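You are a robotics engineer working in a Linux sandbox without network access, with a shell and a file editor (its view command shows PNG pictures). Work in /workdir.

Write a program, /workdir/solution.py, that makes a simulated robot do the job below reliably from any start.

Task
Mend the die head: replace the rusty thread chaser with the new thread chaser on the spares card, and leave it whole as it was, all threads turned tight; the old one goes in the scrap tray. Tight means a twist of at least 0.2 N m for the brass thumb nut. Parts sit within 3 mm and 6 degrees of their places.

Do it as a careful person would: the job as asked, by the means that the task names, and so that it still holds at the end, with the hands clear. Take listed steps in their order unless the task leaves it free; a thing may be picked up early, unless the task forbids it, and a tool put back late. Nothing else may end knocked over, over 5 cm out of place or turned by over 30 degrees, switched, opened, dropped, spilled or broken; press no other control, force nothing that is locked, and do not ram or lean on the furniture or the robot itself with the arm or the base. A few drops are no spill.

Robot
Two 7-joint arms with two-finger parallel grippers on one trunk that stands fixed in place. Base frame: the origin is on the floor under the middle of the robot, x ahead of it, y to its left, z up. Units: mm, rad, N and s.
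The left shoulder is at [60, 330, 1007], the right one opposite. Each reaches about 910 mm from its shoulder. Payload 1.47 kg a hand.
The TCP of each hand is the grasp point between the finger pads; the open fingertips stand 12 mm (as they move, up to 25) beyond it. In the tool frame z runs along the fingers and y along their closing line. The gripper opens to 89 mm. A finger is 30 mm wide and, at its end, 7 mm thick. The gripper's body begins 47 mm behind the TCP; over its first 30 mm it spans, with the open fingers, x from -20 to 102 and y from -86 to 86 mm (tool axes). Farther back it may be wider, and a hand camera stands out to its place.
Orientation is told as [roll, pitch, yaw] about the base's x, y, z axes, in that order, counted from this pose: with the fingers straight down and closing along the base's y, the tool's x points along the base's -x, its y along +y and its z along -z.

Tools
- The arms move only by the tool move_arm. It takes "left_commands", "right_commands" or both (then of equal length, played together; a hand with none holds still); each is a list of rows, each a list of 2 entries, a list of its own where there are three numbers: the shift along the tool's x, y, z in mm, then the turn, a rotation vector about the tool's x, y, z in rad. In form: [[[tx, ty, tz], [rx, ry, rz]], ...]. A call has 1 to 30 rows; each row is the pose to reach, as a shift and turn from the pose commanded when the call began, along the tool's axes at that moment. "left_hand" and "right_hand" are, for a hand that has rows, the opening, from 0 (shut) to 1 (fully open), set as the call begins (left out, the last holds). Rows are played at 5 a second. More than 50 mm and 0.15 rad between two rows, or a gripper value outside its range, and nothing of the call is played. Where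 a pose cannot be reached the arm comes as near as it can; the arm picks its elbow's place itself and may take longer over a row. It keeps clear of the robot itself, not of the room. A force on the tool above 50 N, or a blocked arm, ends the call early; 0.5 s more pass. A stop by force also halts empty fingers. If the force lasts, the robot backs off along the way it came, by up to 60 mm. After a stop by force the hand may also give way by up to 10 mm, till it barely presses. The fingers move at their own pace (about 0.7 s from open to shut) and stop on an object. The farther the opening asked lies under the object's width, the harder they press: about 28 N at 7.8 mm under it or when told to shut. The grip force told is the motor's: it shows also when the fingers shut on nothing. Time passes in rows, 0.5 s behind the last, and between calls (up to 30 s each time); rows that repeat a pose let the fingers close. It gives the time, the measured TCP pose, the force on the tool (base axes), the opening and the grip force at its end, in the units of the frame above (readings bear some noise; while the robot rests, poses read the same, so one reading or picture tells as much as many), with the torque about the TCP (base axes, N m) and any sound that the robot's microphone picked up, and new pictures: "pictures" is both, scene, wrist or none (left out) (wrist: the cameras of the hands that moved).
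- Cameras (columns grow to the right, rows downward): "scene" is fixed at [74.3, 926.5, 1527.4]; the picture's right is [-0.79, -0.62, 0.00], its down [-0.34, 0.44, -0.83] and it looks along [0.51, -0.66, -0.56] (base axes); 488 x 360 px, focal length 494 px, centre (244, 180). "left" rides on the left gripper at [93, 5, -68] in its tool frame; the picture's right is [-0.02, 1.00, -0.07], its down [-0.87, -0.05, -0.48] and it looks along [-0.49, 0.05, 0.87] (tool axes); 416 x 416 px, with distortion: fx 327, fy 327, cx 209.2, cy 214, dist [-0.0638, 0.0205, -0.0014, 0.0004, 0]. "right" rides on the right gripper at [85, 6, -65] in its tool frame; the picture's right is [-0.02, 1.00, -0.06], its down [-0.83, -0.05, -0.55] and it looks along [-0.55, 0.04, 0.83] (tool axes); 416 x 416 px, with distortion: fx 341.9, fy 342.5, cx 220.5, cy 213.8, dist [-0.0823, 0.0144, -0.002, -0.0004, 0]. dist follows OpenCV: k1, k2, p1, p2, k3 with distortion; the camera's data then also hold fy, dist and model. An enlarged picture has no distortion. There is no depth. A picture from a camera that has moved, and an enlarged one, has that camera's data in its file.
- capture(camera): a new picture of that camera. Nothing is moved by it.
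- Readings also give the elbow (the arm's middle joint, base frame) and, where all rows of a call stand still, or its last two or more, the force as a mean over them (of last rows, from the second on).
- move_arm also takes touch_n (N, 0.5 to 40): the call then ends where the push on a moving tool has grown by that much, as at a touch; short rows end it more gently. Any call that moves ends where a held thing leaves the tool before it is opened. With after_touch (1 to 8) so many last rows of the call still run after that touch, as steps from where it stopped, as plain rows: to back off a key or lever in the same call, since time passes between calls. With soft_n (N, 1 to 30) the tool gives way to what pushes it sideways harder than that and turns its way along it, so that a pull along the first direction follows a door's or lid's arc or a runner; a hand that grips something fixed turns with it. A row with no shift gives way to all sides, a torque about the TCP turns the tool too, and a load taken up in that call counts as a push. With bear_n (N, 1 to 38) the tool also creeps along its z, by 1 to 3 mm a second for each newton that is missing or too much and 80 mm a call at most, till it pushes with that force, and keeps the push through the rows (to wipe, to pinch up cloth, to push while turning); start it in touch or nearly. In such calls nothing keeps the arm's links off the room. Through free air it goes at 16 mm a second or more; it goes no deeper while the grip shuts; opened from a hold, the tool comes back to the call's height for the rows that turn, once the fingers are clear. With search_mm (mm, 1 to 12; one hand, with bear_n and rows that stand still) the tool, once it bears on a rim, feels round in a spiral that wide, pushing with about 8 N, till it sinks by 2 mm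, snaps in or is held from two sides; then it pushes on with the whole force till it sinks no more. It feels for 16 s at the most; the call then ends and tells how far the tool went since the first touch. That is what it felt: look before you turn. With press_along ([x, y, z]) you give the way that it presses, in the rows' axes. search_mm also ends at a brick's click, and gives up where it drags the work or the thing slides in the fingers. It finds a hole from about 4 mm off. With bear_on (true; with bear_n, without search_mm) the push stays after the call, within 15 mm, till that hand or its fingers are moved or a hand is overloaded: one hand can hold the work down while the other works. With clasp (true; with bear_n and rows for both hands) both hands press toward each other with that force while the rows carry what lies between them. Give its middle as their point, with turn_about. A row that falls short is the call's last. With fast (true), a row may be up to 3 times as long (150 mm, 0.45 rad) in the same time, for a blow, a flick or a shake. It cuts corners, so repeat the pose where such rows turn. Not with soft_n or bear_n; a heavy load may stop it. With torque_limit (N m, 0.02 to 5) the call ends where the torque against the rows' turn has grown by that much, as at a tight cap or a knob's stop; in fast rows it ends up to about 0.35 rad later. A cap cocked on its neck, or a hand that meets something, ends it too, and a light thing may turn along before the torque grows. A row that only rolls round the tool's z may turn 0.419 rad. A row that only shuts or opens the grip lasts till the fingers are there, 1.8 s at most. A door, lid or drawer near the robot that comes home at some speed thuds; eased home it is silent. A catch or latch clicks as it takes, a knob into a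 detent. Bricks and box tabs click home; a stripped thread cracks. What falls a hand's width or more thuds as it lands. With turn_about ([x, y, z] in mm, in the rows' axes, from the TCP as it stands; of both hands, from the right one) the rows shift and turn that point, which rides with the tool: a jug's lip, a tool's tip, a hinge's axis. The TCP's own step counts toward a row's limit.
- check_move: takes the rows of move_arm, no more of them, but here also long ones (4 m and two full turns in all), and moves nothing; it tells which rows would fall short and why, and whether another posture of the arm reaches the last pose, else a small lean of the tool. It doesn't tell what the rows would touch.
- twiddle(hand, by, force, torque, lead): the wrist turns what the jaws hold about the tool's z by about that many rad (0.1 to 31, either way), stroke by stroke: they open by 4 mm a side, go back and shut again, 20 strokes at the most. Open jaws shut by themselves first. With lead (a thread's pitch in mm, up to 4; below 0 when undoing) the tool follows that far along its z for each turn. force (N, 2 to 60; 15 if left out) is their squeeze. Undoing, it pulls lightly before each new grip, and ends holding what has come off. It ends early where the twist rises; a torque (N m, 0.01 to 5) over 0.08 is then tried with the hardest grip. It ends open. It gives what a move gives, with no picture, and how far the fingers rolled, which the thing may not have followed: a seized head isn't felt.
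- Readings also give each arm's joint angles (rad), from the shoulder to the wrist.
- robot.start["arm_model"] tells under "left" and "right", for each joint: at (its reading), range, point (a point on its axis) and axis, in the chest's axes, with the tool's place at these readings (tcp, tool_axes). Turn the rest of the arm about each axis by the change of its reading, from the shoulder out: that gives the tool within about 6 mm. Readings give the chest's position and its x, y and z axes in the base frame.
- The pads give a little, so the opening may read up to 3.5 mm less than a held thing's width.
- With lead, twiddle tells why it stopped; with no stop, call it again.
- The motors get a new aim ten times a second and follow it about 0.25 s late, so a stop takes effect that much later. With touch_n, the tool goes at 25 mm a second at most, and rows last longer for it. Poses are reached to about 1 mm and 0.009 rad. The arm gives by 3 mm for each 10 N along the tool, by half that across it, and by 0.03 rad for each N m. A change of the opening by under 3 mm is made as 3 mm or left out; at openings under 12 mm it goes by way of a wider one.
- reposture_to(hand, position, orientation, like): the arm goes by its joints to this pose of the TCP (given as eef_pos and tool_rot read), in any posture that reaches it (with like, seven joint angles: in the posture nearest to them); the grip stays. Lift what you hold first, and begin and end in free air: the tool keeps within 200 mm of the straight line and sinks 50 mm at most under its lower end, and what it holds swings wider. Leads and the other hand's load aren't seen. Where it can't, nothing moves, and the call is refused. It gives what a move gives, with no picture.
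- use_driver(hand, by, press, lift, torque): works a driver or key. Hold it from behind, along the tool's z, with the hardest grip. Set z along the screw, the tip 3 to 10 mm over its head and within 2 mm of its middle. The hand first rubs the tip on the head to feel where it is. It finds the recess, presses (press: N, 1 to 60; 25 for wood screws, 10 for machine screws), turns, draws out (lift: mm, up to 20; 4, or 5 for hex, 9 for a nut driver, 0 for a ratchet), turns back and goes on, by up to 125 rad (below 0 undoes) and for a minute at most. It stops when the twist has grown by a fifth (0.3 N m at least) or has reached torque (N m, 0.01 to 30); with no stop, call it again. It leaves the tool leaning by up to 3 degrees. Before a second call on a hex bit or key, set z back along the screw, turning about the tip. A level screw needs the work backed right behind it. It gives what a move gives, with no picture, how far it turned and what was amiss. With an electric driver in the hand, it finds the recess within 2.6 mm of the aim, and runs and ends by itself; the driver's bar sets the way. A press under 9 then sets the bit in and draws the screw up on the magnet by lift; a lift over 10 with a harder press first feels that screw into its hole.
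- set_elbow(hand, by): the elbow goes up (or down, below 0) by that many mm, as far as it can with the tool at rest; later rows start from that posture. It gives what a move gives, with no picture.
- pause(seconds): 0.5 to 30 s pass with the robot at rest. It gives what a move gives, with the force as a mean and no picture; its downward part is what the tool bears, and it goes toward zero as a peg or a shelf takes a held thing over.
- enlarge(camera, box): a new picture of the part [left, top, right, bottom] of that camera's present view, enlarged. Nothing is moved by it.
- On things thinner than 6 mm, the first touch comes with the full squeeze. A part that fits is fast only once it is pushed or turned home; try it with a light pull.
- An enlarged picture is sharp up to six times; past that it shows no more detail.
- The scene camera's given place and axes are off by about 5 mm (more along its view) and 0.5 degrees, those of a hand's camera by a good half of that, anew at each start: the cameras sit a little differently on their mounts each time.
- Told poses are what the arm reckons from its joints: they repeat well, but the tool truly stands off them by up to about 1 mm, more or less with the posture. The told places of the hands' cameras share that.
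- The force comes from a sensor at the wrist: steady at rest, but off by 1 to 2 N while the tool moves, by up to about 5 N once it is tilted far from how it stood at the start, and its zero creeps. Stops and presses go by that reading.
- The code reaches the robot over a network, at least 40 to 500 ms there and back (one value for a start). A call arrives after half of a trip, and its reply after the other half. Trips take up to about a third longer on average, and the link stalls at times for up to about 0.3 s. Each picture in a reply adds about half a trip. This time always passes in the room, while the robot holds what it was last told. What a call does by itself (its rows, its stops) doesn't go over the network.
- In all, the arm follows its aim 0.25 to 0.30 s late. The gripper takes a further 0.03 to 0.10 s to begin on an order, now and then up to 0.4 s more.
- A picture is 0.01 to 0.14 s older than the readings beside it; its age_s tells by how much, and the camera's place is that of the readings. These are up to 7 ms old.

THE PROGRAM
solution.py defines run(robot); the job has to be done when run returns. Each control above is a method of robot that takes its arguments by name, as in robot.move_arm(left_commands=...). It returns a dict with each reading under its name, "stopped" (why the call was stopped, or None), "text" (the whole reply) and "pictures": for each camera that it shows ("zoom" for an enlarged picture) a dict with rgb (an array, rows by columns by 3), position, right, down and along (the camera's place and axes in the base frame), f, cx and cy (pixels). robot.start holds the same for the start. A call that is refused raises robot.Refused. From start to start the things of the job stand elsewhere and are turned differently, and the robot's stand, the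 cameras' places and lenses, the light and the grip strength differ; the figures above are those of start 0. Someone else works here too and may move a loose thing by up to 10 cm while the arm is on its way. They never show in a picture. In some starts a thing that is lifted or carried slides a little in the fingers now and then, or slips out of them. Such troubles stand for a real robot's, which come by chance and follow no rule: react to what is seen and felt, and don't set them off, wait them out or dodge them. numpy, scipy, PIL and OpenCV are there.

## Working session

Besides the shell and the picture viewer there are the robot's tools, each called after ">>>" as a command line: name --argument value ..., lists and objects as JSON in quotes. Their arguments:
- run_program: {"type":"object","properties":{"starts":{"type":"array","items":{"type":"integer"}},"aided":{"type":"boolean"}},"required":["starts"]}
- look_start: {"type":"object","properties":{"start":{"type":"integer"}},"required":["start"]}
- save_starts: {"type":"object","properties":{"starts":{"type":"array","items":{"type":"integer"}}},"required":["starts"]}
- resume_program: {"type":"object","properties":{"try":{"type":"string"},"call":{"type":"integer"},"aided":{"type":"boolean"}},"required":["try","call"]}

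Start 0 reads:
time_s: 0.0
left_eef_pos: [450.3, 287.3, 1043.2]
left_tool_rot: [-0.004, 0.0, 0.003]
left_force: [0.0, -0.1, 0.1]
left_moment: [0.01, 0.01, 0.0]
left_width: 88.7
left_grip_force: 0.0
left_joint angles: [1.545, -0.798, -1.021, 2.073, -0.654, 1.56, -2.436]
left_elbow: [100.1, 522.1, 1230.8]
right_eef_pos: [446.3, -121.5, 1052.6]
right_tool_rot: [0.0, 0.0, 0.002]
right_force: [0.0, 0.0, 0.0]
right_moment: [0.0, 0.0, 0.0]
right_width: 88.7
right_grip_force: 0.1
right_joint angles: [0.738, -0.141, -0.227, 1.946, -0.033, 1.333, -2.62]
right_elbow: [75.0, -331.9, 1304.0]
chest position: [-0.1, 0.1, 1007.0]
chest axes: [[1.0, 0.0004, 0.0], [-0.0004, 1.0, 0.0], [0.0, 0.0, 1.0]]
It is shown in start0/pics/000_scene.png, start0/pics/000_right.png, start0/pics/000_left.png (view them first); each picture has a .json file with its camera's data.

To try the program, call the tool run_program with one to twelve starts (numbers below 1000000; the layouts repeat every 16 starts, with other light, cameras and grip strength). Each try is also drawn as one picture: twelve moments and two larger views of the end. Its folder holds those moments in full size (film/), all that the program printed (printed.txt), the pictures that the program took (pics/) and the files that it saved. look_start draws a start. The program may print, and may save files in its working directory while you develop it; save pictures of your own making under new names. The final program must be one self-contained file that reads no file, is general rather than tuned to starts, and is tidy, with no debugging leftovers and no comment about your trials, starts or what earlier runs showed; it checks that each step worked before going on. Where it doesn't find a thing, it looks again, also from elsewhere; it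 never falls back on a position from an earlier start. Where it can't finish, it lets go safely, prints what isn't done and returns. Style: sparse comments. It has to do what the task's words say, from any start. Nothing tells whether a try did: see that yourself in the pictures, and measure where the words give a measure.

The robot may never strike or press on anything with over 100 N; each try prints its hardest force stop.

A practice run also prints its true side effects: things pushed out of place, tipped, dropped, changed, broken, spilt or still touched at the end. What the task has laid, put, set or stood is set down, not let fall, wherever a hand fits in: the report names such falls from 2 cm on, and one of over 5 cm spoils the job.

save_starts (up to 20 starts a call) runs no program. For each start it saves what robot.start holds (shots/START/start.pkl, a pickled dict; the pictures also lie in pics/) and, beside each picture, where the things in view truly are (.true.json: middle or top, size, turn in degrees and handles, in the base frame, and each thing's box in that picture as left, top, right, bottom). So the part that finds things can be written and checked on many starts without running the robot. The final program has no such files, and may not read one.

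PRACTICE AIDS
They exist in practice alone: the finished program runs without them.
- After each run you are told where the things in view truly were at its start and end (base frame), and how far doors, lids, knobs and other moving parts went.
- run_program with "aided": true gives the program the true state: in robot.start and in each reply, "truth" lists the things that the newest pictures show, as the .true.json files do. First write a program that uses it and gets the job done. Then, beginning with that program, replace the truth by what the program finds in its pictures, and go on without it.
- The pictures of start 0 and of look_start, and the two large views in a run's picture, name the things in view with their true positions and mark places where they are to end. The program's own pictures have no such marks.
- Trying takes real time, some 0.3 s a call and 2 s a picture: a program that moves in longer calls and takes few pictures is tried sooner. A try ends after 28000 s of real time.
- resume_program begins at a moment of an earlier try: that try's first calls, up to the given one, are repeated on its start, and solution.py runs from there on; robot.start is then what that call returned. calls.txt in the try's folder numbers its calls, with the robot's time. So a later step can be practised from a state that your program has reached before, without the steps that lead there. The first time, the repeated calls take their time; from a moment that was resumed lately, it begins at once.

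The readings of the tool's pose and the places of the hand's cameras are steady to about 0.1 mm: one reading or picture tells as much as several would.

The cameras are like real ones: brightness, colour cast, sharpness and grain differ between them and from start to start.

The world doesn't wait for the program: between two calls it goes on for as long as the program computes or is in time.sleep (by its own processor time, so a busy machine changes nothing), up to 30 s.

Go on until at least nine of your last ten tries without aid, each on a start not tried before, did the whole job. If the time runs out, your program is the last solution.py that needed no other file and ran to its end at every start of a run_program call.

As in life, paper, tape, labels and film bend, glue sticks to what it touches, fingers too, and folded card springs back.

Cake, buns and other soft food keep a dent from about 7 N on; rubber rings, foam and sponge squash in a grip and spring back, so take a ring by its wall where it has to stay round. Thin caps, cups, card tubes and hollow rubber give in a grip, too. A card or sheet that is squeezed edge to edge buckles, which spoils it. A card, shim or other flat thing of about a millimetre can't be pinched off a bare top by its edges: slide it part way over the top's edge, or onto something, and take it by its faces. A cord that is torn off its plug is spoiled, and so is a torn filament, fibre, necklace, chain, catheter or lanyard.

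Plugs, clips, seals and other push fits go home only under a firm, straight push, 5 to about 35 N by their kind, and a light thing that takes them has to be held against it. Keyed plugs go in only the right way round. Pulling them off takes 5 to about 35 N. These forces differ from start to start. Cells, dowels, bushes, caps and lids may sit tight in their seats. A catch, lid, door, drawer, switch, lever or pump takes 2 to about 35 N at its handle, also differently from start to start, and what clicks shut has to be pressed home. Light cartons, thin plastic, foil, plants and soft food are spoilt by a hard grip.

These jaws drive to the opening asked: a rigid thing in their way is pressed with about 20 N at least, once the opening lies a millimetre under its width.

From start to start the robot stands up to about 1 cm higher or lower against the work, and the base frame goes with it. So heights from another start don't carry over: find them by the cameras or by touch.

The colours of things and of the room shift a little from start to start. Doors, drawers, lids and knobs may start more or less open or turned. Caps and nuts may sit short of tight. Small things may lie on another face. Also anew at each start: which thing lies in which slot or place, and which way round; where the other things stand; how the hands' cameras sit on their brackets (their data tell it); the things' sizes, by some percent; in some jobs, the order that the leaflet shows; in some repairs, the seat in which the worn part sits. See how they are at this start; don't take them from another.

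```bash
cd /workdir && ls -laR . | head -50 && cat start0/pics/*.json
```

```text
.:
total 16
drwxr-xr-x  4 agent agent 4096 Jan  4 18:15 .
drwxr-xr-x 22 root  root  4096 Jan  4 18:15 ..
drwxr-xr-x  2 agent agent 4096 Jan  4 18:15 pics
drwxr-xr-x  3 agent agent 4096 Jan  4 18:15 start0

./pics:
total 8
drwxr-xr-x 2 agent agent 4096 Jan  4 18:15 .
drwxr-xr-x 4 agent agent 4096 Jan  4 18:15 ..

./start0:
total 12
drwxr-xr-x 3 agent agent 4096 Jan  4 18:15 .
drwxr-xr-x 4 agent agent 4096 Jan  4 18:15 ..
drwxr-xr-x 2 agent agent 4096 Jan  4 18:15 pics

./start0/pics:
total 712
drwxr-xr-x 2 agent agent   4096 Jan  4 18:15 .
drwxr-xr-x 3 agent agent   4096 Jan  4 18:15 ..
-rw-r--r-- 1 agent agent    272 Jan  1  1970 000_left.json
-rw-r--r-- 1 agent agent 200667 Jan  1  1970 000_left.png
-rw-r--r-- 1 agent agent    275 Jan  1  1970 000_right.json
-rw-r--r-- 1 agent agent 233322 Jan  1  1970 000_right.png
-rw-r--r-- 1 agent agent    195 Jan  1  1970 000_scene.json
-rw-r--r-- 1 agent agent 274132 Jan  1  1970 000_scene.png
{"position": [357.7, 291.9, 1110.2], "right": [0.018, 0.9979, 0.061], "down": [0.8734, -0.0454, 0.485], "along": [0.4868, 0.0446, -0.8724], "f": 327.0, "cx": 209.2, "cy": 214.0, "fy": 327.0, "dist": [-0.0638, 0.0205, -0.0014, 0.0004, 0], "model": "radial", "age_s": 0.018}{"position": [361.7, -116.4, 1118.8], "right": [0.0152, 0.9979, 0.0637], "down": [0.834, -0.0477, 0.5496], "along": [0.5515, 0.0447, -0.8329], "f": 341.9, "cx": 220.5, "cy": 213.8, "fy": 342.5, "dist": [-0.0823, 0.0144, -0.002, -0.0004, 0], "model": "radial", "age_s": 0.033}{"position": [74.3, 926.5, 1527.4], "right": [-0.7879, -0.6158, 0.0], "down": [-0.3421, 0.4377, -0.8315], "along": [0.512, -0.6551, -0.5555], "f": 494.5, "cx": 244.0, "cy": 180.0, "age_s": 0.023}
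```

View /workdir/start0/pics/000_scene.png

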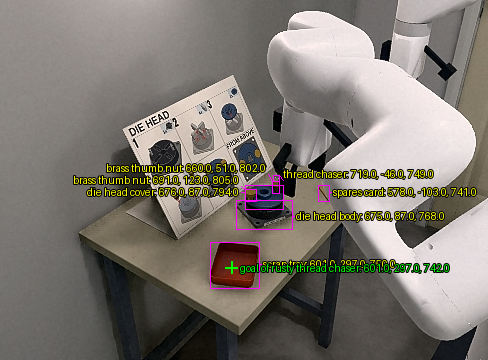

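View /workdir/start0/pics/000_right.png

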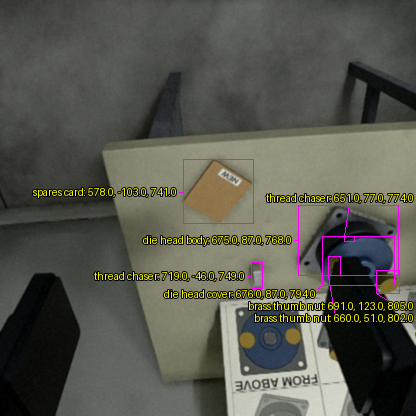

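View /workdir/start0/pics/000_left.png

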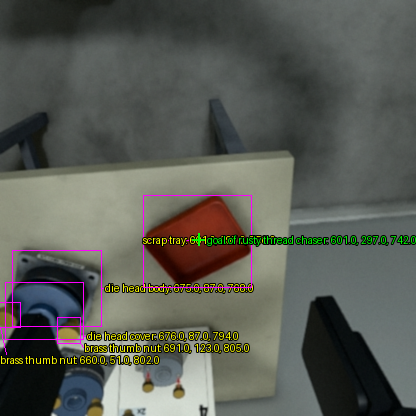

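>>> save_starts --starts '[0,1,2,3,4,5,6,7,8,9,10,11,12,13,14,15]'

```text
shots/0: start.pkl, pics/000_scene.true.json, pics/000_right.true.json, pics/000_left.true.json
shots/1: start.pkl, pics/000_scene.true.json, pics/000_right.true.json, pics/000_left.true.json
shots/2: start.pkl, pics/000_scene.true.json, pics/000_right.true.json, pics/000_left.true.json
shots/3: start.pkl, pics/000_scene.true.json, pics/000_right.true.json, pics/000_left.true.json
shots/4: start.pkl, pics/000_scene.true.json, pics/000_right.true.json, pics/000_left.true.json
shots/5: start.pkl, pics/000_scene.true.json, pics/000_right.true.json, pics/000_left.true.json
shots/6: start.pkl, pics/000_scene.true.json, pics/000_right.true.json, pics/000_left.true.json
shots/7: start.pkl, pics/000_scene.true.json, pics/000_right.true.json, pics/000_left.true.json
shots/8: start.pkl, pics/000_scene.true.json, pics/000_right.true.json, pics/000_left.true.json
shots/9: start.pkl, pics/000_scene.true.json, pics/000_right.true.json, pics/000_left.true.json
shots/10: start.pkl, pics/000_scene.true.json, pics/000_right.true.json, pics/000_left.true.json
shots/11: start.pkl, pics/000_scene.true.json, pics/000_right.true.json, pics/000_left.true.json
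shots/12: start.pkl, pics/000_scene.true.json, pics/000_right.true.json, pics/000_left.true.json
shots/13: start.pkl, pics/000_scene.true.json, pics/000_right.true.json, pics/000_left.true.json
shots/14: start.pkl, pics/000_scene.true.json, pics/000_right.true.json, pics/000_left.true.json
shots/15: start.pkl, pics/000_scene.true.json, pics/000_right.true.json, pics/000_left.true.json
```

```bash
cd /workdir && ls shots/0/pics && cat shots/0/pics/*.true.json && python3 -c "
import pickle
s=pickle.load(open('shots/0/start.pkl','rb'))
for k,v in s.items():
    if k=='pictures':
        for c,p in v.items(): print(c,{a:(b if a!='rgb' else b.shape) for a,b in p.items()})
    else: print(k,':',v)
"; nproc; free -g; python3 -c "import cv2,scipy,numpy;print(cv2.__version__,scipy.__version__,numpy.__version__)"; pip list 2>/dev/null
```

```text
000_left.json
000_left.png
000_left.true.json
000_right.json
000_right.png
000_right.true.json
000_scene.json
000_scene.png
000_scene.true.json
{"time_s": 0.0, "things": [{"name": "die head body", "centre": [675.0, 87.0, 768.0], "size": [110.0, 110.0, 61.0], "yaw": -113.0, "tilt": 0, "foot_top_z": [738.0, 799.0], "box": [12, 250, 101, 326]}, {"name": "thread chaser", "centre": [651.0, 77.0, 774.0], "size": [34.0, 12.0, 22.0], "yaw": -158.0, "tilt": 0, "foot_top_z": [763.0, 785.0]}, {"name": "thread chaser", "centre": [719.0, -46.0, 749.0], "size": [34.0, 12.0, 22.0], "yaw": -174.0, "tilt": 0, "foot_top_z": [738.0, 759.0]}, {"name": "die head cover", "centre": [676.0, 87.0, 794.0], "size": [98.0, 97.0, 18.0], "yaw": -112.0, "tilt": 0, "foot_top_z": [785.0, 803.0], "box": [5, 282, 83, 339]}, {"name": "brass thumb nut", "centre": [691.0, 123.0, 805.0], "size": [27.0, 27.0, 24.0], "yaw": 144.0, "tilt": 0, "foot_top_z": [793.0, 816.0], "box":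 [57, 317, 80, 343]}, {"name": "brass thumb nut", "centre": [660.0, 51.0, 802.0], "size": [27.0, 27.0, 24.0], "yaw": -113.0, "tilt": 0, "foot_top_z": [791.0, 814.0], "box": [-7, 302, 20, 327]}, {"name": "scrap tray", "top": [601.0, 297.0, 742.0], "size": [111.0, 89.0], "yaw": 119.0}, {"name": "scrap tray", "centre": [601.0, 297.0, 750.0], "size": [117.0, 95.0, 24.0], "yaw": 119.0, "tilt": 0, "foot_top_z": [738.0, 762.0], "box": [143, 195, 251, 287]}, {"name": "spares card", "centre": [578.0, -103.0, 741.0], "size": [60.0, 72.0, 6.0], "yaw": -126.0, "tilt": 0, "foot_top_z": [738.0, 744.0]}]}{"time_s": 0.0, "things": [{"name": "die head body", "centre": [675.0, 87.0, 768.0], "size": [110.0, 110.0, 61.0], "yaw": -113.0, "tilt": 0, "foot_top_z": [738.0, 799.0], "box": [298, 205, 398, 275]}, {"name": "thread chaser", "centre": [651.0, 77.0, 774.0], "size": [34.0, 12.0, 22.0], "yaw": -158.0, "tilt": 0, "foot_top_z": [763.0, 785.0], "box": [344, 236, 354, 241]}, {"name": "thread chaser", "centre": [719.0, -46.0, 749.0], "size": [34.0, 12.0, 22.0], "yaw": -174.0, "tilt": 0, "foot_top_z": [738.0, 759.0], "box": [251, 262, 262, 288]}, {"name": "die head cover", "centre": [676.0, 87.0, 794.0], "size": [98.0, 97.0, 18.0], "yaw": -112.0, "tilt": 0, "foot_top_z": [785.0, 803.0], "box": [322, 236, 394, 285]}, {"name": "brass thumb nut", "centre": [691.0, 123.0, 805.0], "size": [27.0, 27.0, 24.0], "yaw": 144.0, "tilt": 0, "foot_top_z": [793.0, 816.0], "box": [376, 270, 399, 293]}, {"name": "brass thumb nut", "centre": [660.0, 51.0, 802.0], "size": [27.0, 27.0, 24.0], "yaw": -113.0, "tilt": 0, "foot_top_z": [791.0, 814.0], "box": [328, 256, 340, 275]}, {"name": "scrap tray", "top": [601.0, 297.0, 742.0], "size": [111.0, 89.0], "yaw": 119.0}, {"name": "scrap tray", "centre": [601.0, 297.0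, 750.0], "size": [117.0, 95.0, 24.0], "yaw": 119.0, "tilt": 0, "foot_top_z": [738.0, 762.0]}, {"name": "spares card", "centre": [578.0, -103.0, 741.0], "size": [60.0, 72.0, 6.0], "yaw": -126.0, "tilt": 0, "foot_top_z": [738.0, 744.0], "box": [183, 159, 253, 223]}]}{"time_s": 0.0, "things": [{"name": "die head body", "centre": [675.0, 87.0, 768.0], "size": [110.0, 110.0, 61.0], "yaw": -113.0, "tilt": 0, "foot_top_z": [738.0, 799.0], "box": [236, 200, 292, 229]}, {"name": "thread chaser", "centre": [651.0, 77.0, 774.0], "size": [34.0, 12.0, 22.0], "yaw": -158.0, "tilt": 0, "foot_top_z": [763.0, 785.0]}, {"name": "thread chaser", "centre": [719.0, -46.0, 749.0], "size": [34.0, 12.0, 22.0], "yaw": -174.0, "tilt": 0, "foot_top_z": [738.0, 759.0], "box": [273, 175, 279, 181]}, {"name": "die head cover", "centre": [676.0, 87.0, 794.0], "size": [98.0, 97.0, 18.0], "yaw": -112.0, "tilt": 0, "foot_top_z": [785.0, 803.0], "box": [245, 185, 283, 209]}, {"name": "brass thumb nut", "centre": [691.0, 123.0, 805.0], "size": [27.0, 27.0, 24.0], "yaw": 144.0, "tilt": 0, "foot_top_z": [793.0, 816.0], "box": [245, 189, 256, 201]}, {"name": "brass thumb nut", "centre": [660.0, 51.0, 802.0], "size": [27.0, 27.0, 24.0], "yaw": -113.0, "tilt": 0, "foot_top_z": [791.0, 814.0], "box": [272, 181, 279, 193]}, {"name": "scrap tray", "top": [601.0, 297.0, 742.0], "size": [111.0, 89.0], "yaw": 119.0}, {"name": "scrap tray", "centre": [601.0, 297.0, 750.0], "size": [117.0, 95.0, 24.0], "yaw": 119.0, "tilt": 0, "foot_top_z": [738.0, 762.0], "box": [210, 242, 259, 288]}, {"name": "spares card", "centre": [578.0, -103.0, 741.0], "size": [60.0, 72.0, 6.0], "yaw": -126.0, "tilt": 0, "foot_top_z": [738.0, 744.0], "box": [318, 185, 329, 201]}]}stopped : None
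text : time_s: 0.0
left_eef_pos: [450.3, 287.3, 1043.2]
left_tool_rot: [-0.004, 0.0, 0.003]
left_force: [0.0, -0.1, 0.1]
left_moment: [0.01, 0.01, 0.0]
left_width: 88.7
left_grip_force: 0.0
left_joint angles: [1.545, -0.798, -1.021, 2.073, -0.654, 1.56, -2.436]
left_elbow: [100.1, 522.1, 1230.8]
right_eef_pos: [446.3, -121.5, 1052.6]
right_tool_rot: [0.0, 0.0, 0.002]
right_force: [0.0, 0.0, 0.0]
right_moment: [0.0, 0.0, 0.0]
right_width: 88.7
right_grip_force: 0.1
right_joint angles: [0.738, -0.141, -0.227, 1.946, -0.033, 1.333, -2.62]
right_elbow: [75.0, -331.9, 1304.0]
chest position: [-0.1, 0.1, 1007.0]
chest axes: [[1.0, 0.0004, 0.0], [-0.0004, 1.0, 0.0], [0.0, 0.0, 1.0]]
time_s : 0.0
left_eef_pos : [450.3, 287.3, 1043.2]
left_tool_rot : [-0.004, 0.0, 0.003]
left_force : [0.0, -0.1, 0.1]
left_moment : [0.01, 0.01, 0.0]
left_width : 88.7
left_grip_force : 0.0
left_joint angles : [1.545, -0.798, -1.021, 2.073, -0.654, 1.56, -2.436]
left_elbow : [100.1, 522.1, 1230.8]
right_eef_pos : [446.3, -121.5, 1052.6]
right_tool_rot : [0.0, 0.0, 0.002]
right_force : [0.0, 0.0, 0.0]
right_moment : [0.0, 0.0, 0.0]
right_width : 88.7
right_grip_force : 0.1
right_joint angles : [0.738, -0.141, -0.227, 1.946, -0.033, 1.333, -2.62]
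right_elbow : [75.0, -331.9, 1304.0]
chest position : [-0.1, 0.1, 1007.0]
chest axes : [[1.0, 0.0004, 0.0], [-0.0004, 1.0, 0.0], [0.0, 0.0, 1.0]]
scene {'position': array([  74.3,  926.5, 1527.4]), 'right': array([-0.7879, -0.6158,  0.    ]), 'down': array([-0.3421,  0.4377, -0.8315]), 'along': array([ 0.512 , -0.6551, -0.5555]), 'f': 494.5, 'cx': 244.0, 'cy': 180.0, 'age_s': 0.023, 'rgb': (360, 488, 3)}
right {'position': array([ 361.7, -116.4, 1118.8]), 'right': array([0.0152, 0.9979, 0.0637]), 'down': array([ 0.834 , -0.0477,  0.5496]), 'along': array([ 0.5515,  0.0447, -0.8329]), 'f': 341.9, 'cx': 220.5, 'cy': 213.8, 'fy': 342.5, 'dist': array([-0.0823,  0.0144, -0.002 , -0.0004,  0.    ]), 'model': 'radial', 'age_s': 0.033, 'rgb': (416, 416, 3)}
left {'position': array([ 357.7,  291.9, 1110.2]), 'right': array([0.018 , 0.9979, 0.061 ]), 'down': array([ 0.8734, -0.0454,  0.485 ]), 'along': array([ 0.4868,  0.0446, -0.8724]), 'f': 327.0, 'cx': 209.2, 'cy': 214.0, 'fy': 327.0, 'dist': array([-0.0638,  0.0205, -0.0014,  0.0004,  0.    ]), 'model': 'radial', 'age_s': 0.018, 'rgb': (416, 416, 3)}
arm_model : {'left': {'at': [1.54427, -0.79814, -1.02067, 2.0738, -0.65467, 1.5605, -2.437], 'range': [[-3.05433, 3.05433], [-2.02458, 2.05949], [-3.05433, 3.05433], [-0.05236, 3.15905], [-3.05433, 3.05433], [-1.65806, 3.10669], [-3.05433, 3.05433]], 'point': [[60.0, 330.0, 0.0], [60.0, 330.0, 0.0], [54.4, 539.7, 204.5], [99.7, 521.8, 224.2], [392.3, 336.7, 282.7], [392.3, 336.7, 282.7], [450.4, 287.4, 185.8]], 'axis': [[0.0, 0.0, -1.0], [0.9997, 0.0265, 0.0], [0.019, -0.7159, -0.698], [0.5069, 0.6086, -0.6104], [-0.7642, 0.6449, 0.0084], [0.6449, 0.7643, -0.002], [-0.0001, 0.0027, 1.0]], 'slides': [False, False, False, False, False, False, False], 'tcp': [450.4, 287.0, 36.0], 'tool_axes':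 [[-1.0, -0.0037, -0.0001], [-0.0037, 1.0, -0.0027], [0.0001, -0.0027, -1.0]]}, 'right': {'at': [0.7388, -0.14155, -0.22672, 1.94552, -0.03281, 1.33378, -2.62061], 'range': [[-3.05433, 3.05433], [-2.02458, 2.05949], [-3.05433, 3.05433], [-0.05236, 3.15905], [-3.05433, 3.05433], [-1.65806, 3.10669], [-3.05433, 3.05433]], 'point': [[60.0, -330.0, 0.0], [60.0, -330.0, 0.0], [29.4, -357.8, 290.1], [74.8, -332.4, 297.3], [380.5, -159.6, 292.3], [380.5, -159.6, 292.3], [446.4, -121.7, 195.3]], 'axis': [[0.0, 0.0, 1.0], [-0.6734, 0.7393, 0.0], [-0.1043, -0.095, 0.99], [-0.4916, 0.8702, 0.0317], [0.8428, 0.4846, -0.2344], [-0.4985, 0.8669, -0.0002], [0.0005, 0.0001, -1.0]], 'slides': [False, False, False, False, False, False, False], 'tcp': [446.5, -121.7, 45.5], 'tool_axes': [[-1.0, -0.0008, -0.0005], [-0.0008, 1.0, 0.0001], [0.0005, 0.0001, -1.0]]}}
2
               total        used        free      shared  buff/cache   available
Mem:               3           0           3           0           0           3
Swap:              0           0           0
4.12.0 1.16.1 2.3.5
```

```bash
cd /workdir && python3 -c "
import json,glob
for i in range(16):
    d={}
    for f in glob.glob(f'shots/{i}/pics/*.true.json'):
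        j=json.load(open(f))
        L=j if isinstance(j,list) else j.get('things',j)
        for t in L:
            k=(t['name'],str(t.get('middle',t.get('top'))))
            d[k]=t
    print('---',i)
    for k in sorted(d): 
        t=dict(d[k]); t.pop('box',None); print(t)
"
```

```text
--- 0
{'name': 'brass thumb nut', 'centre': [660.0, 51.0, 802.0], 'size': [27.0, 27.0, 24.0], 'yaw': -113.0, 'tilt': 0, 'foot_top_z': [791.0, 814.0]}
{'name': 'die head body', 'centre': [675.0, 87.0, 768.0], 'size': [110.0, 110.0, 61.0], 'yaw': -113.0, 'tilt': 0, 'foot_top_z': [738.0, 799.0]}
{'name': 'die head cover', 'centre': [676.0, 87.0, 794.0], 'size': [98.0, 97.0, 18.0], 'yaw': -112.0, 'tilt': 0, 'foot_top_z': [785.0, 803.0]}
{'name': 'scrap tray', 'centre': [601.0, 297.0, 750.0], 'size': [117.0, 95.0, 24.0], 'yaw': 119.0, 'tilt': 0, 'foot_top_z': [738.0, 762.0]}
{'name': 'scrap tray', 'top': [601.0, 297.0, 742.0], 'size': [111.0, 89.0], 'yaw': 119.0}
{'name': 'spares card', 'centre': [578.0, -103.0, 741.0], 'size': [60.0, 72.0, 6.0], 'yaw': -126.0, 'tilt': 0, 'foot_top_z': [738.0, 744.0]}
{'name': 'thread chaser', 'centre': [719.0, -46.0, 749.0], 'size': [34.0, 12.0, 22.0], 'yaw': -174.0, 'tilt': 0, 'foot_top_z': [738.0, 759.0]}
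--- 1
{'name': 'brass thumb nut', 'centre': [649.0, 4.0, 808.0], 'size': [27.0, 27.0, 23.0], 'yaw': -33.0, 'tilt': 0, 'foot_top_z': [796.0, 819.0]}
{'name': 'die head body', 'centre': [671.0, 36.0, 774.0], 'size': [108.0, 108.0, 60.0], 'yaw': -124.0, 'tilt': 0, 'foot_top_z': [744.0, 804.0]}
{'name': 'die head cover', 'centre': [671.0, 36.0, 799.0], 'size': [96.0, 96.0, 17.0], 'yaw': -124.0, 'tilt': 0, 'foot_top_z': [790.0, 808.0]}
{'name': 'scrap tray', 'centre': [663.0, 190.0, 756.0], 'size': [118.0, 100.0, 24.0], 'yaw': -106.0, 'tilt': 0, 'foot_top_z': [744.0, 768.0]}
{'name': 'scrap tray', 'top': [663.0, 190.0, 748.0], 'size': [112.0, 94.0], 'yaw': -106.0}
{'name': 'spares card', 'centre': [609.0, -146.0, 747.0], 'size': [60.0, 72.0, 6.0], 'yaw': -99.0, 'tilt': 0, 'foot_top_z': [744.0, 750.0]}
{'name': 'thread chaser', 'centre': [666.0, 61.0, 780.0], 'size': [34.0, 12.0, 21.0], 'yaw': 101.0, 'tilt': 0, 'foot_top_z': [769.0, 790.0]}
--- 2
{'name': 'brass thumb nut', 'centre': [639.0, 55.0, 812.0], 'size': [27.0, 27.0, 24.0], 'yaw': -37.0, 'tilt': 0, 'foot_top_z': [800.0, 823.0]}
{'name': 'die head body', 'centre': [632.0, 94.0, 774.0], 'size': [112.0, 112.0, 62.0], 'yaw': -80.0, 'tilt': 0, 'foot_top_z': [743.0, 805.0]}
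{'name': 'die head cover', 'centre': [632.0, 94.0, 800.0], 'size': [99.0, 99.0, 18.0], 'yaw': -80.0, 'tilt': 0, 'foot_top_z': [791.0, 809.0]}
{'name': 'scrap tray', 'centre': [603.0, 246.0, 755.0], 'size': [117.0, 98.0, 24.0], 'yaw': -165.0, 'tilt': 0, 'foot_top_z': [743.0, 767.0]}
{'name': 'scrap tray', 'top': [603.0, 246.0, 747.0], 'size': [111.0, 92.0], 'yaw': -165.0}
{'name': 'spares card', 'centre': [646.0, -58.0, 746.0], 'size': [60.0, 72.0, 6.0], 'yaw': -86.0, 'tilt': 0, 'foot_top_z': [743.0, 749.0]}
{'name': 'thread chaser', 'centre': [610.0, 110.0, 780.0], 'size': [35.0, 12.0, 22.0], 'yaw': 145.0, 'tilt': 0, 'foot_top_z': [769.0, 791.0]}
--- 3
{'name': 'brass thumb nut', 'centre': [703.0, 119.0, 810.0], 'size': [26.0, 26.0, 22.0], 'yaw': 73.0, 'tilt': 0, 'foot_top_z': [799.0, 821.0]}
{'name': 'die head body', 'centre': [666.0, 125.0, 778.0], 'size': [104.0, 104.0, 58.0], 'yaw': -9.0, 'tilt': 0, 'foot_top_z': [749.0, 806.0]}
{'name': 'die head cover', 'centre': [666.0, 125.0, 802.0], 'size': [93.0, 92.0, 17.0], 'yaw': -9.0, 'tilt': 0, 'foot_top_z': [793.0, 810.0]}
{'name': 'rusty thread chaser', 'centre': [646.0, 111.0, 783.0], 'size': [32.0, 11.0, 20.0], 'yaw': -144.0, 'tilt': 0, 'foot_top_z': [773.0, 793.0]}
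{'name': 'scrap tray', 'centre': [625.0, 357.0, 761.0], 'size': [117.0, 97.0, 24.0], 'yaw': -76.0, 'tilt': 0, 'foot_top_z': [749.0, 773.0]}
{'name': 'scrap tray', 'top': [625.0, 357.0, 753.0], 'size': [111.0, 91.0], 'yaw': -76.0}
{'name': 'spares card', 'centre': [696.0, -75.0, 752.0], 'size': [60.0, 72.0, 6.0], 'yaw': -49.0, 'tilt': 0, 'foot_top_z': [749.0, 755.0]}
{'name': 'thread chaser', 'centre': [588.0, -48.0, 759.0], 'size': [32.0, 11.0, 20.0], 'yaw': 99.0, 'tilt': 0, 'foot_top_z': [749.0, 769.0]}
--- 4
{'name': 'brass thumb nut', 'centre': [627.0, -45.0, 807.0], 'size': [27.0, 27.0, 23.0], 'yaw': -85.0, 'tilt': 0, 'foot_top_z': [795.0, 819.0]}
{'name': 'die head body', 'centre': [624.0, -6.0, 773.0], 'size': [110.0, 110.0, 61.0], 'yaw': -85.0, 'tilt': 0, 'foot_top_z': [743.0, 803.0]}
{'name': 'die head cover', 'centre': [624.0, -6.0, 798.0], 'size': [97.0, 97.0, 18.0], 'yaw': -85.0, 'tilt': 0, 'foot_top_z': [790.0, 807.0]}
{'name': 'leaflet', 'centre': [892.0, 86.0, 867.0], 'size': [394.0, 181.0, 249.0], 'yaw': -100.0, 'tilt': 0, 'foot_top_z': [743.0, 991.0]}
{'name': 'scrap tray', 'centre': [677.0, 210.0, 755.0], 'size': [119.0, 98.0, 24.0], 'yaw': 136.0, 'tilt': 0, 'foot_top_z': [743.0, 767.0]}
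{'name': 'scrap tray', 'top': [677.0, 210.0, 747.0], 'size': [113.0, 92.0], 'yaw': 136.0}
{'name': 'spares card', 'centre': [624.0, -125.0, 746.0], 'size': [60.0, 72.0, 6.0], 'yaw': -101.0, 'tilt': 0, 'foot_top_z': [743.0, 749.0]}
{'name': 'thread chaser', 'centre': [700.0, -160.0, 753.0], 'size': [34.0, 12.0, 22.0], 'yaw': -109.0, 'tilt': 0, 'foot_top_z': [743.0, 764.0]}
--- 5
{'name': 'brass thumb nut', 'centre': [682.0, -79.0, 808.0], 'size': [25.0, 25.0, 22.0], 'yaw': -114.0, 'tilt': 0, 'foot_top_z': [797.0, 819.0]}
{'name': 'die head body', 'centre': [686.0, -42.0, 774.0], 'size': [104.0, 104.0, 58.0], 'yaw': -96.0, 'tilt': 0, 'foot_top_z': [746.0, 803.0]}
{'name': 'die head cover', 'centre': [686.0, -42.0, 798.0], 'size': [92.0, 92.0, 17.0], 'yaw': -96.0, 'tilt': 0, 'foot_top_z': [790.0, 807.0]}
{'name': 'scrap tray', 'centre': [629.0, 161.0, 758.0], 'size': [118.0, 95.0, 25.0], 'yaw': -124.0, 'tilt': 0, 'foot_top_z': [746.0, 770.0]}
{'name': 'scrap tray', 'top': [629.0, 161.0, 750.0], 'size': [112.0, 90.0], 'yaw': -124.0}
{'name': 'spares card', 'centre': [627.0, -214.0, 749.0], 'size': [60.0, 72.0, 6.0], 'yaw': -98.0, 'tilt': 0, 'foot_top_z': [746.0, 752.0]}
{'name': 'thread chaser', 'centre': [574.0, -56.0, 756.0], 'size': [32.0, 11.0, 20.0], 'yaw': 53.0, 'tilt': 0, 'foot_top_z': [746.0, 766.0]}
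--- 6
{'name': 'brass thumb nut', 'centre': [660.0, -164.0, 804.0], 'size': [27.0, 27.0, 23.0], 'yaw': -127.0, 'tilt': 0, 'foot_top_z': [792.0, 816.0]}
{'name': 'die head body', 'centre': [646.0, -127.0, 769.0], 'size': [110.0, 110.0, 61.0], 'yaw': -68.0, 'tilt': 0, 'foot_top_z': [739.0, 799.0]}
{'name': 'die head cover', 'centre': [645.0, -127.0, 794.0], 'size': [97.0, 97.0, 18.0], 'yaw': -69.0, 'tilt': 0, 'foot_top_z': [786.0, 803.0]}
{'name': 'leaflet', 'centre': [878.0, -174.0, 882.0], 'size': [454.0, 208.0, 287.0], 'yaw': -92.0, 'tilt': 0, 'foot_top_z': [739.0, 1026.0]}
{'name': 'scrap tray', 'centre': [686.0, 94.0, 750.0], 'size': [113.0, 93.0, 24.0], 'yaw': -117.0, 'tilt': 0, 'foot_top_z': [739.0, 762.0]}
{'name': 'scrap tray', 'top': [686.0, 94.0, 742.0], 'size': [107.0, 87.0], 'yaw': -117.0}
{'name': 'spares card', 'centre': [661.0, -309.0, 742.0], 'size': [60.0, 72.0, 6.0], 'yaw': -53.0, 'tilt': 0, 'foot_top_z': [739.0, 745.0]}
{'name': 'thread chaser', 'centre': [562.0, -1.0, 749.0], 'size': [34.0, 12.0, 22.0], 'yaw': -99.0, 'tilt': 0, 'foot_top_z': [739.0, 760.0]}
--- 7
{'name': 'brass thumb nut', 'centre': [660.0, -77.0, 802.0], 'size': [27.0, 27.0, 23.0], 'yaw': 35.0, 'tilt': 0, 'foot_top_z': [790.0, 814.0]}
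{'name': 'die head body', 'centre': [651.0, -39.0, 767.0], 'size': [109.0, 109.0, 61.0], 'yaw': -78.0, 'tilt': 0, 'foot_top_z': [737.0, 798.0]}
{'name': 'die head cover', 'centre': [651.0, -39.0, 793.0], 'size': [97.0, 97.0, 18.0], 'yaw': -78.0, 'tilt': 0, 'foot_top_z': [784.0, 802.0]}
{'name': 'leaflet', 'centre': [892.0, -37.0, 872.0], 'size': [428.0, 196.0, 270.0], 'yaw': -86.0, 'tilt': 0, 'foot_top_z': [737.0, 1007.0]}
{'name': 'rusty thread chaser', 'centre': [665.0, -17.0, 773.0], 'size': [34.0, 12.0, 21.0], 'yaw': 57.0, 'tilt': 0, 'foot_top_z': [763.0, 784.0]}
{'name': 'scrap tray', 'centre': [613.0, 252.0, 749.0], 'size': [116.0, 93.0, 23.0], 'yaw': -109.0, 'tilt': 0, 'foot_top_z': [737.0, 760.0]}
{'name': 'scrap tray', 'top': [613.0, 252.0, 741.0], 'size': [110.0, 87.0], 'yaw': -109.0}
{'name': 'spares card', 'centre': [673.0, -163.0, 740.0], 'size': [60.0, 72.0, 6.0], 'yaw': -75.0, 'tilt': 0, 'foot_top_z': [737.0, 743.0]}
{'name': 'thread chaser', 'centre': [693.0, -236.0, 748.0], 'size': [34.0, 12.0, 21.0], 'yaw': -124.0, 'tilt': 0, 'foot_top_z': [737.0, 759.0]}
--- 8
{'name': 'brass thumb nut', 'centre': [638.0, 32.0, 794.0], 'size': [27.0, 27.0, 23.0], 'yaw': -105.0, 'tilt': 0, 'foot_top_z': [783.0, 806.0]}
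{'name': 'die head body', 'centre': [648.0, 70.0, 761.0], 'size': [109.0, 109.0, 60.0], 'yaw': -105.0, 'tilt': 0, 'foot_top_z': [730.0, 791.0]}
{'name': 'die head cover', 'centre': [648.0, 70.0, 786.0], 'size': [97.0, 96.0, 17.0], 'yaw': -105.0, 'tilt': 0, 'foot_top_z': [777.0, 794.0]}
{'name': 'scrap tray', 'top': [603.0, 322.0, 734.0], 'size': [109.0, 93.0], 'yaw': -74.0}
{'name': 'spares card', 'centre': [643.0, -91.0, 733.0], 'size': [60.0, 72.0, 6.0], 'yaw': -95.0, 'tilt': 0, 'foot_top_z': [730.0, 736.0]}
{'name': 'thread chaser', 'centre': [674.0, 184.0, 741.0], 'size': [34.0, 12.0, 21.0], 'yaw': 121.0, 'tilt': 0, 'foot_top_z': [730.0, 752.0]}
--- 9
{'name': 'brass thumb nut', 'centre': [639.0, -16.0, 812.0], 'size': [27.0, 27.0, 23.0], 'yaw': 123.0, 'tilt': 0, 'foot_top_z': [800.0, 823.0]}
{'name': 'die head body', 'centre': [676.0, -2.0, 777.0], 'size': [109.0, 109.0, 60.0], 'yaw': -160.0, 'tilt': 0, 'foot_top_z': [747.0, 807.0]}
{'name': 'die head cover', 'centre': [676.0, -3.0, 802.0], 'size': [97.0, 96.0, 17.0], 'yaw': -160.0, 'tilt': 0, 'foot_top_z': [793.0, 811.0]}
{'name': 'scrap tray', 'centre': [672.0, 239.0, 759.0], 'size': [119.0, 97.0, 24.0], 'yaw': 18.0, 'tilt': 0, 'foot_top_z': [747.0, 771.0]}
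{'name': 'scrap tray', 'top': [672.0, 239.0, 751.0], 'size': [113.0, 91.0], 'yaw': 18.0}
{'name': 'spares card', 'centre': [616.0, -165.0, 750.0], 'size': [60.0, 72.0, 6.0], 'yaw': -69.0, 'tilt': 0, 'foot_top_z': [747.0, 753.0]}
{'name': 'thread chaser', 'centre': [676.0, -233.0, 757.0], 'size': [34.0, 12.0, 21.0], 'yaw': -156.0, 'tilt': 0, 'foot_top_z': [747.0, 768.0]}
--- 10
{'name': 'brass thumb nut', 'centre': [628.0, -62.0, 800.0], 'size': [26.0, 26.0, 23.0], 'yaw': -109.0, 'tilt': 0, 'foot_top_z': [789.0, 812.0]}
{'name': 'die head body', 'centre': [640.0, -26.0, 767.0], 'size': [107.0, 107.0, 59.0], 'yaw': -109.0, 'tilt': 0, 'foot_top_z': [738.0, 797.0]}
{'name': 'die head cover', 'centre': [640.0, -26.0, 792.0], 'size': [95.0, 95.0, 17.0], 'yaw': -109.0, 'tilt': 0, 'foot_top_z': [783.0, 801.0]}
{'name': 'scrap tray', 'centre': [646.0, 174.0, 750.0], 'size': [113.0, 95.0, 24.0], 'yaw': -58.0, 'tilt': 0, 'foot_top_z': [738.0, 762.0]}
{'name': 'scrap tray', 'top': [646.0, 174.0, 741.0], 'size': [107.0, 89.0], 'yaw': -58.0}
{'name': 'thread chaser', 'centre': [726.0, 65.0, 748.0], 'size': [33.0, 11.0, 21.0], 'yaw': -77.0, 'tilt': 0, 'foot_top_z': [738.0, 759.0]}
--- 11
{'name': 'brass thumb nut', 'centre': [689.0, -21.0, 797.0], 'size': [26.0, 26.0, 23.0], 'yaw': 33.0, 'tilt': 0, 'foot_top_z': [786.0, 809.0]}
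{'name': 'die head body', 'centre': [679.0, 16.0, 763.0], 'size': [106.0, 106.0, 59.0], 'yaw': -75.0, 'tilt': 0, 'foot_top_z': [733.0, 792.0]}
{'name': 'die head cover', 'centre': [679.0, 16.0, 787.0], 'size': [94.0, 94.0, 17.0], 'yaw': -75.0, 'tilt': 0, 'foot_top_z': [779.0, 796.0]}
{'name': 'scrap tray', 'centre': [626.0, 230.0, 745.0], 'size': [118.0, 93.0, 24.0], 'yaw': -103.0, 'tilt': 0, 'foot_top_z': [733.0, 757.0]}
{'name': 'scrap tray', 'top': [626.0, 230.0, 737.0], 'size': [112.0, 88.0], 'yaw': -103.0}
{'name': 'spares card', 'centre': [692.0, -143.0, 736.0], 'size': [60.0, 72.0, 6.0], 'yaw': -111.0, 'tilt': 0, 'foot_top_z': [733.0, 739.0]}
{'name': 'thread chaser', 'centre': [658.0, 28.0, 768.0], 'size': [33.0, 11.0, 21.0], 'yaw': 150.0, 'tilt': 0, 'foot_top_z': [758.0, 779.0]}
--- 12
{'name': 'brass thumb nut', 'centre': [640.0, -4.0, 794.0], 'size': [26.0, 26.0, 22.0], 'yaw': 165.0, 'tilt': 0, 'foot_top_z': [783.0, 805.0]}
{'name': 'die head body', 'centre': [660.0, 27.0, 759.0], 'size': [104.0, 104.0, 58.0], 'yaw': -124.0, 'tilt': 0, 'foot_top_z': [730.0, 788.0]}
{'name': 'die head cover', 'centre': [660.0, 27.0, 783.0], 'size': [93.0, 92.0, 17.0], 'yaw': -124.0, 'tilt': 0, 'foot_top_z': [775.0, 792.0]}
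{'name': 'leaflet', 'centre': [887.0, 50.0, 857.0], 'size': [400.0, 184.0, 253.0], 'yaw': -93.0, 'tilt': 0, 'foot_top_z': [730.0, 983.0]}
{'name': 'rusty thread chaser', 'centre': [656.0, 51.0, 765.0], 'size': [32.0, 11.0, 20.0], 'yaw': 101.0, 'tilt': 0, 'foot_top_z': [755.0, 775.0]}
{'name': 'scrap tray', 'centre': [607.0, 179.0, 742.0], 'size': [120.0, 93.0, 24.0], 'yaw': -59.0, 'tilt': 0, 'foot_top_z': [730.0, 754.0]}
{'name': 'scrap tray', 'top': [607.0, 179.0, 734.0], 'size': [114.0, 88.0], 'yaw': -59.0}
{'name': 'spares card', 'centre': [619.0, -159.0, 733.0], 'size': [60.0, 72.0, 6.0], 'yaw': -95.0, 'tilt': 0, 'foot_top_z': [730.0, 736.0]}
{'name': 'thread chaser', 'centre': [631.0, -85.0, 741.0], 'size': [32.0, 11.0, 20.0], 'yaw': -54.0, 'tilt': 0, 'foot_top_z': [730.0, 751.0]}
--- 13
{'name': 'brass thumb nut', 'centre': [720.0, -135.0, 803.0], 'size': [26.0, 26.0, 22.0], 'yaw': 118.0, 'tilt': 0, 'foot_top_z': [792.0, 814.0]}
{'name': 'die head body', 'centre': [713.0, -99.0, 770.0], 'size': [105.0, 105.0, 58.0], 'yaw': -80.0, 'tilt': 0, 'foot_top_z': [741.0, 799.0]}
{'name': 'die head cover', 'centre': [714.0, -99.0, 794.0], 'size': [93.0, 93.0, 17.0], 'yaw': -80.0, 'tilt': 0, 'foot_top_z': [786.0, 803.0]}
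{'name': 'scrap tray', 'centre': [687.0, 163.0, 753.0], 'size': [117.0, 93.0, 24.0], 'yaw': -96.0, 'tilt': 0, 'foot_top_z': [741.0, 765.0]}
{'name': 'scrap tray', 'top': [687.0, 163.0, 745.0], 'size': [111.0, 87.0], 'yaw': -96.0}
{'name': 'spares card', 'centre': [710.0, -263.0, 744.0], 'size': [60.0, 72.0, 6.0], 'yaw': -106.0, 'tilt': 0, 'foot_top_z': [741.0, 747.0]}
{'name': 'thread chaser', 'centre': [599.0, -160.0, 751.0], 'size': [33.0, 11.0, 21.0], 'yaw': 148.0, 'tilt': 0, 'foot_top_z': [741.0, 761.0]}
--- 14
{'name': 'brass thumb nut', 'centre': [677.0, -142.0, 800.0], 'size': [25.0, 25.0, 22.0], 'yaw': 55.0, 'tilt': 0, 'foot_top_z': [788.0, 811.0]}
{'name': 'die head body', 'centre': [660.0, -109.0, 766.0], 'size': [103.0, 103.0, 57.0], 'yaw': -64.0, 'tilt': 0, 'foot_top_z': [737.0, 794.0]}
{'name': 'die head cover', 'centre': [660.0, -109.0, 790.0], 'size': [92.0, 92.0, 17.0], 'yaw': -64.0, 'tilt': 0, 'foot_top_z': [781.0, 798.0]}
{'name': 'scrap tray', 'centre': [684.0, 61.0, 749.0], 'size': [111.0, 96.0, 23.0], 'yaw': -92.0, 'tilt': 0, 'foot_top_z': [737.0, 760.0]}
{'name': 'scrap tray', 'top': [684.0, 61.0, 741.0], 'size': [105.0, 90.0], 'yaw': -92.0}
{'name': 'spares card', 'centre': [635.0, -341.0, 740.0], 'size': [60.0, 72.0, 6.0], 'yaw': -42.0, 'tilt': 0, 'foot_top_z': [737.0, 743.0]}
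{'name': 'thread chaser', 'centre': [591.0, 9.0, 747.0], 'size': [32.0, 11.0, 20.0], 'yaw': -125.0, 'tilt': 0, 'foot_top_z': [737.0, 757.0]}
--- 15
{'name': 'brass thumb nut', 'centre': [609.0, 103.0, 792.0], 'size': [25.0, 25.0, 22.0], 'yaw': -118.0, 'tilt': 0, 'foot_top_z': [781.0, 803.0]}
{'name': 'die head body', 'centre': [626.0, 136.0, 760.0], 'size': [104.0, 104.0, 57.0], 'yaw': -118.0, 'tilt': 0, 'foot_top_z': [731.0, 788.0]}
{'name': 'die head cover', 'centre': [626.0, 136.0, 784.0], 'size': [92.0, 92.0, 17.0], 'yaw': -118.0, 'tilt': 0, 'foot_top_z': [775.0, 793.0]}
{'name': 'scrap tray', 'top': [618.0, 353.0, 735.0], 'size': [114.0, 91.0], 'yaw': -95.0}
{'name': 'spares card', 'centre': [665.0, -92.0, 734.0], 'size': [60.0, 72.0, 6.0], 'yaw': -44.0, 'tilt': 0, 'foot_top_z': [731.0, 737.0]}
{'name': 'thread chaser', 'centre': [812.0, -104.0, 741.0], 'size': [32.0, 11.0, 20.0], 'yaw': -145.0, 'tilt': 0, 'foot_top_z': [731.0, 751.0]}
```

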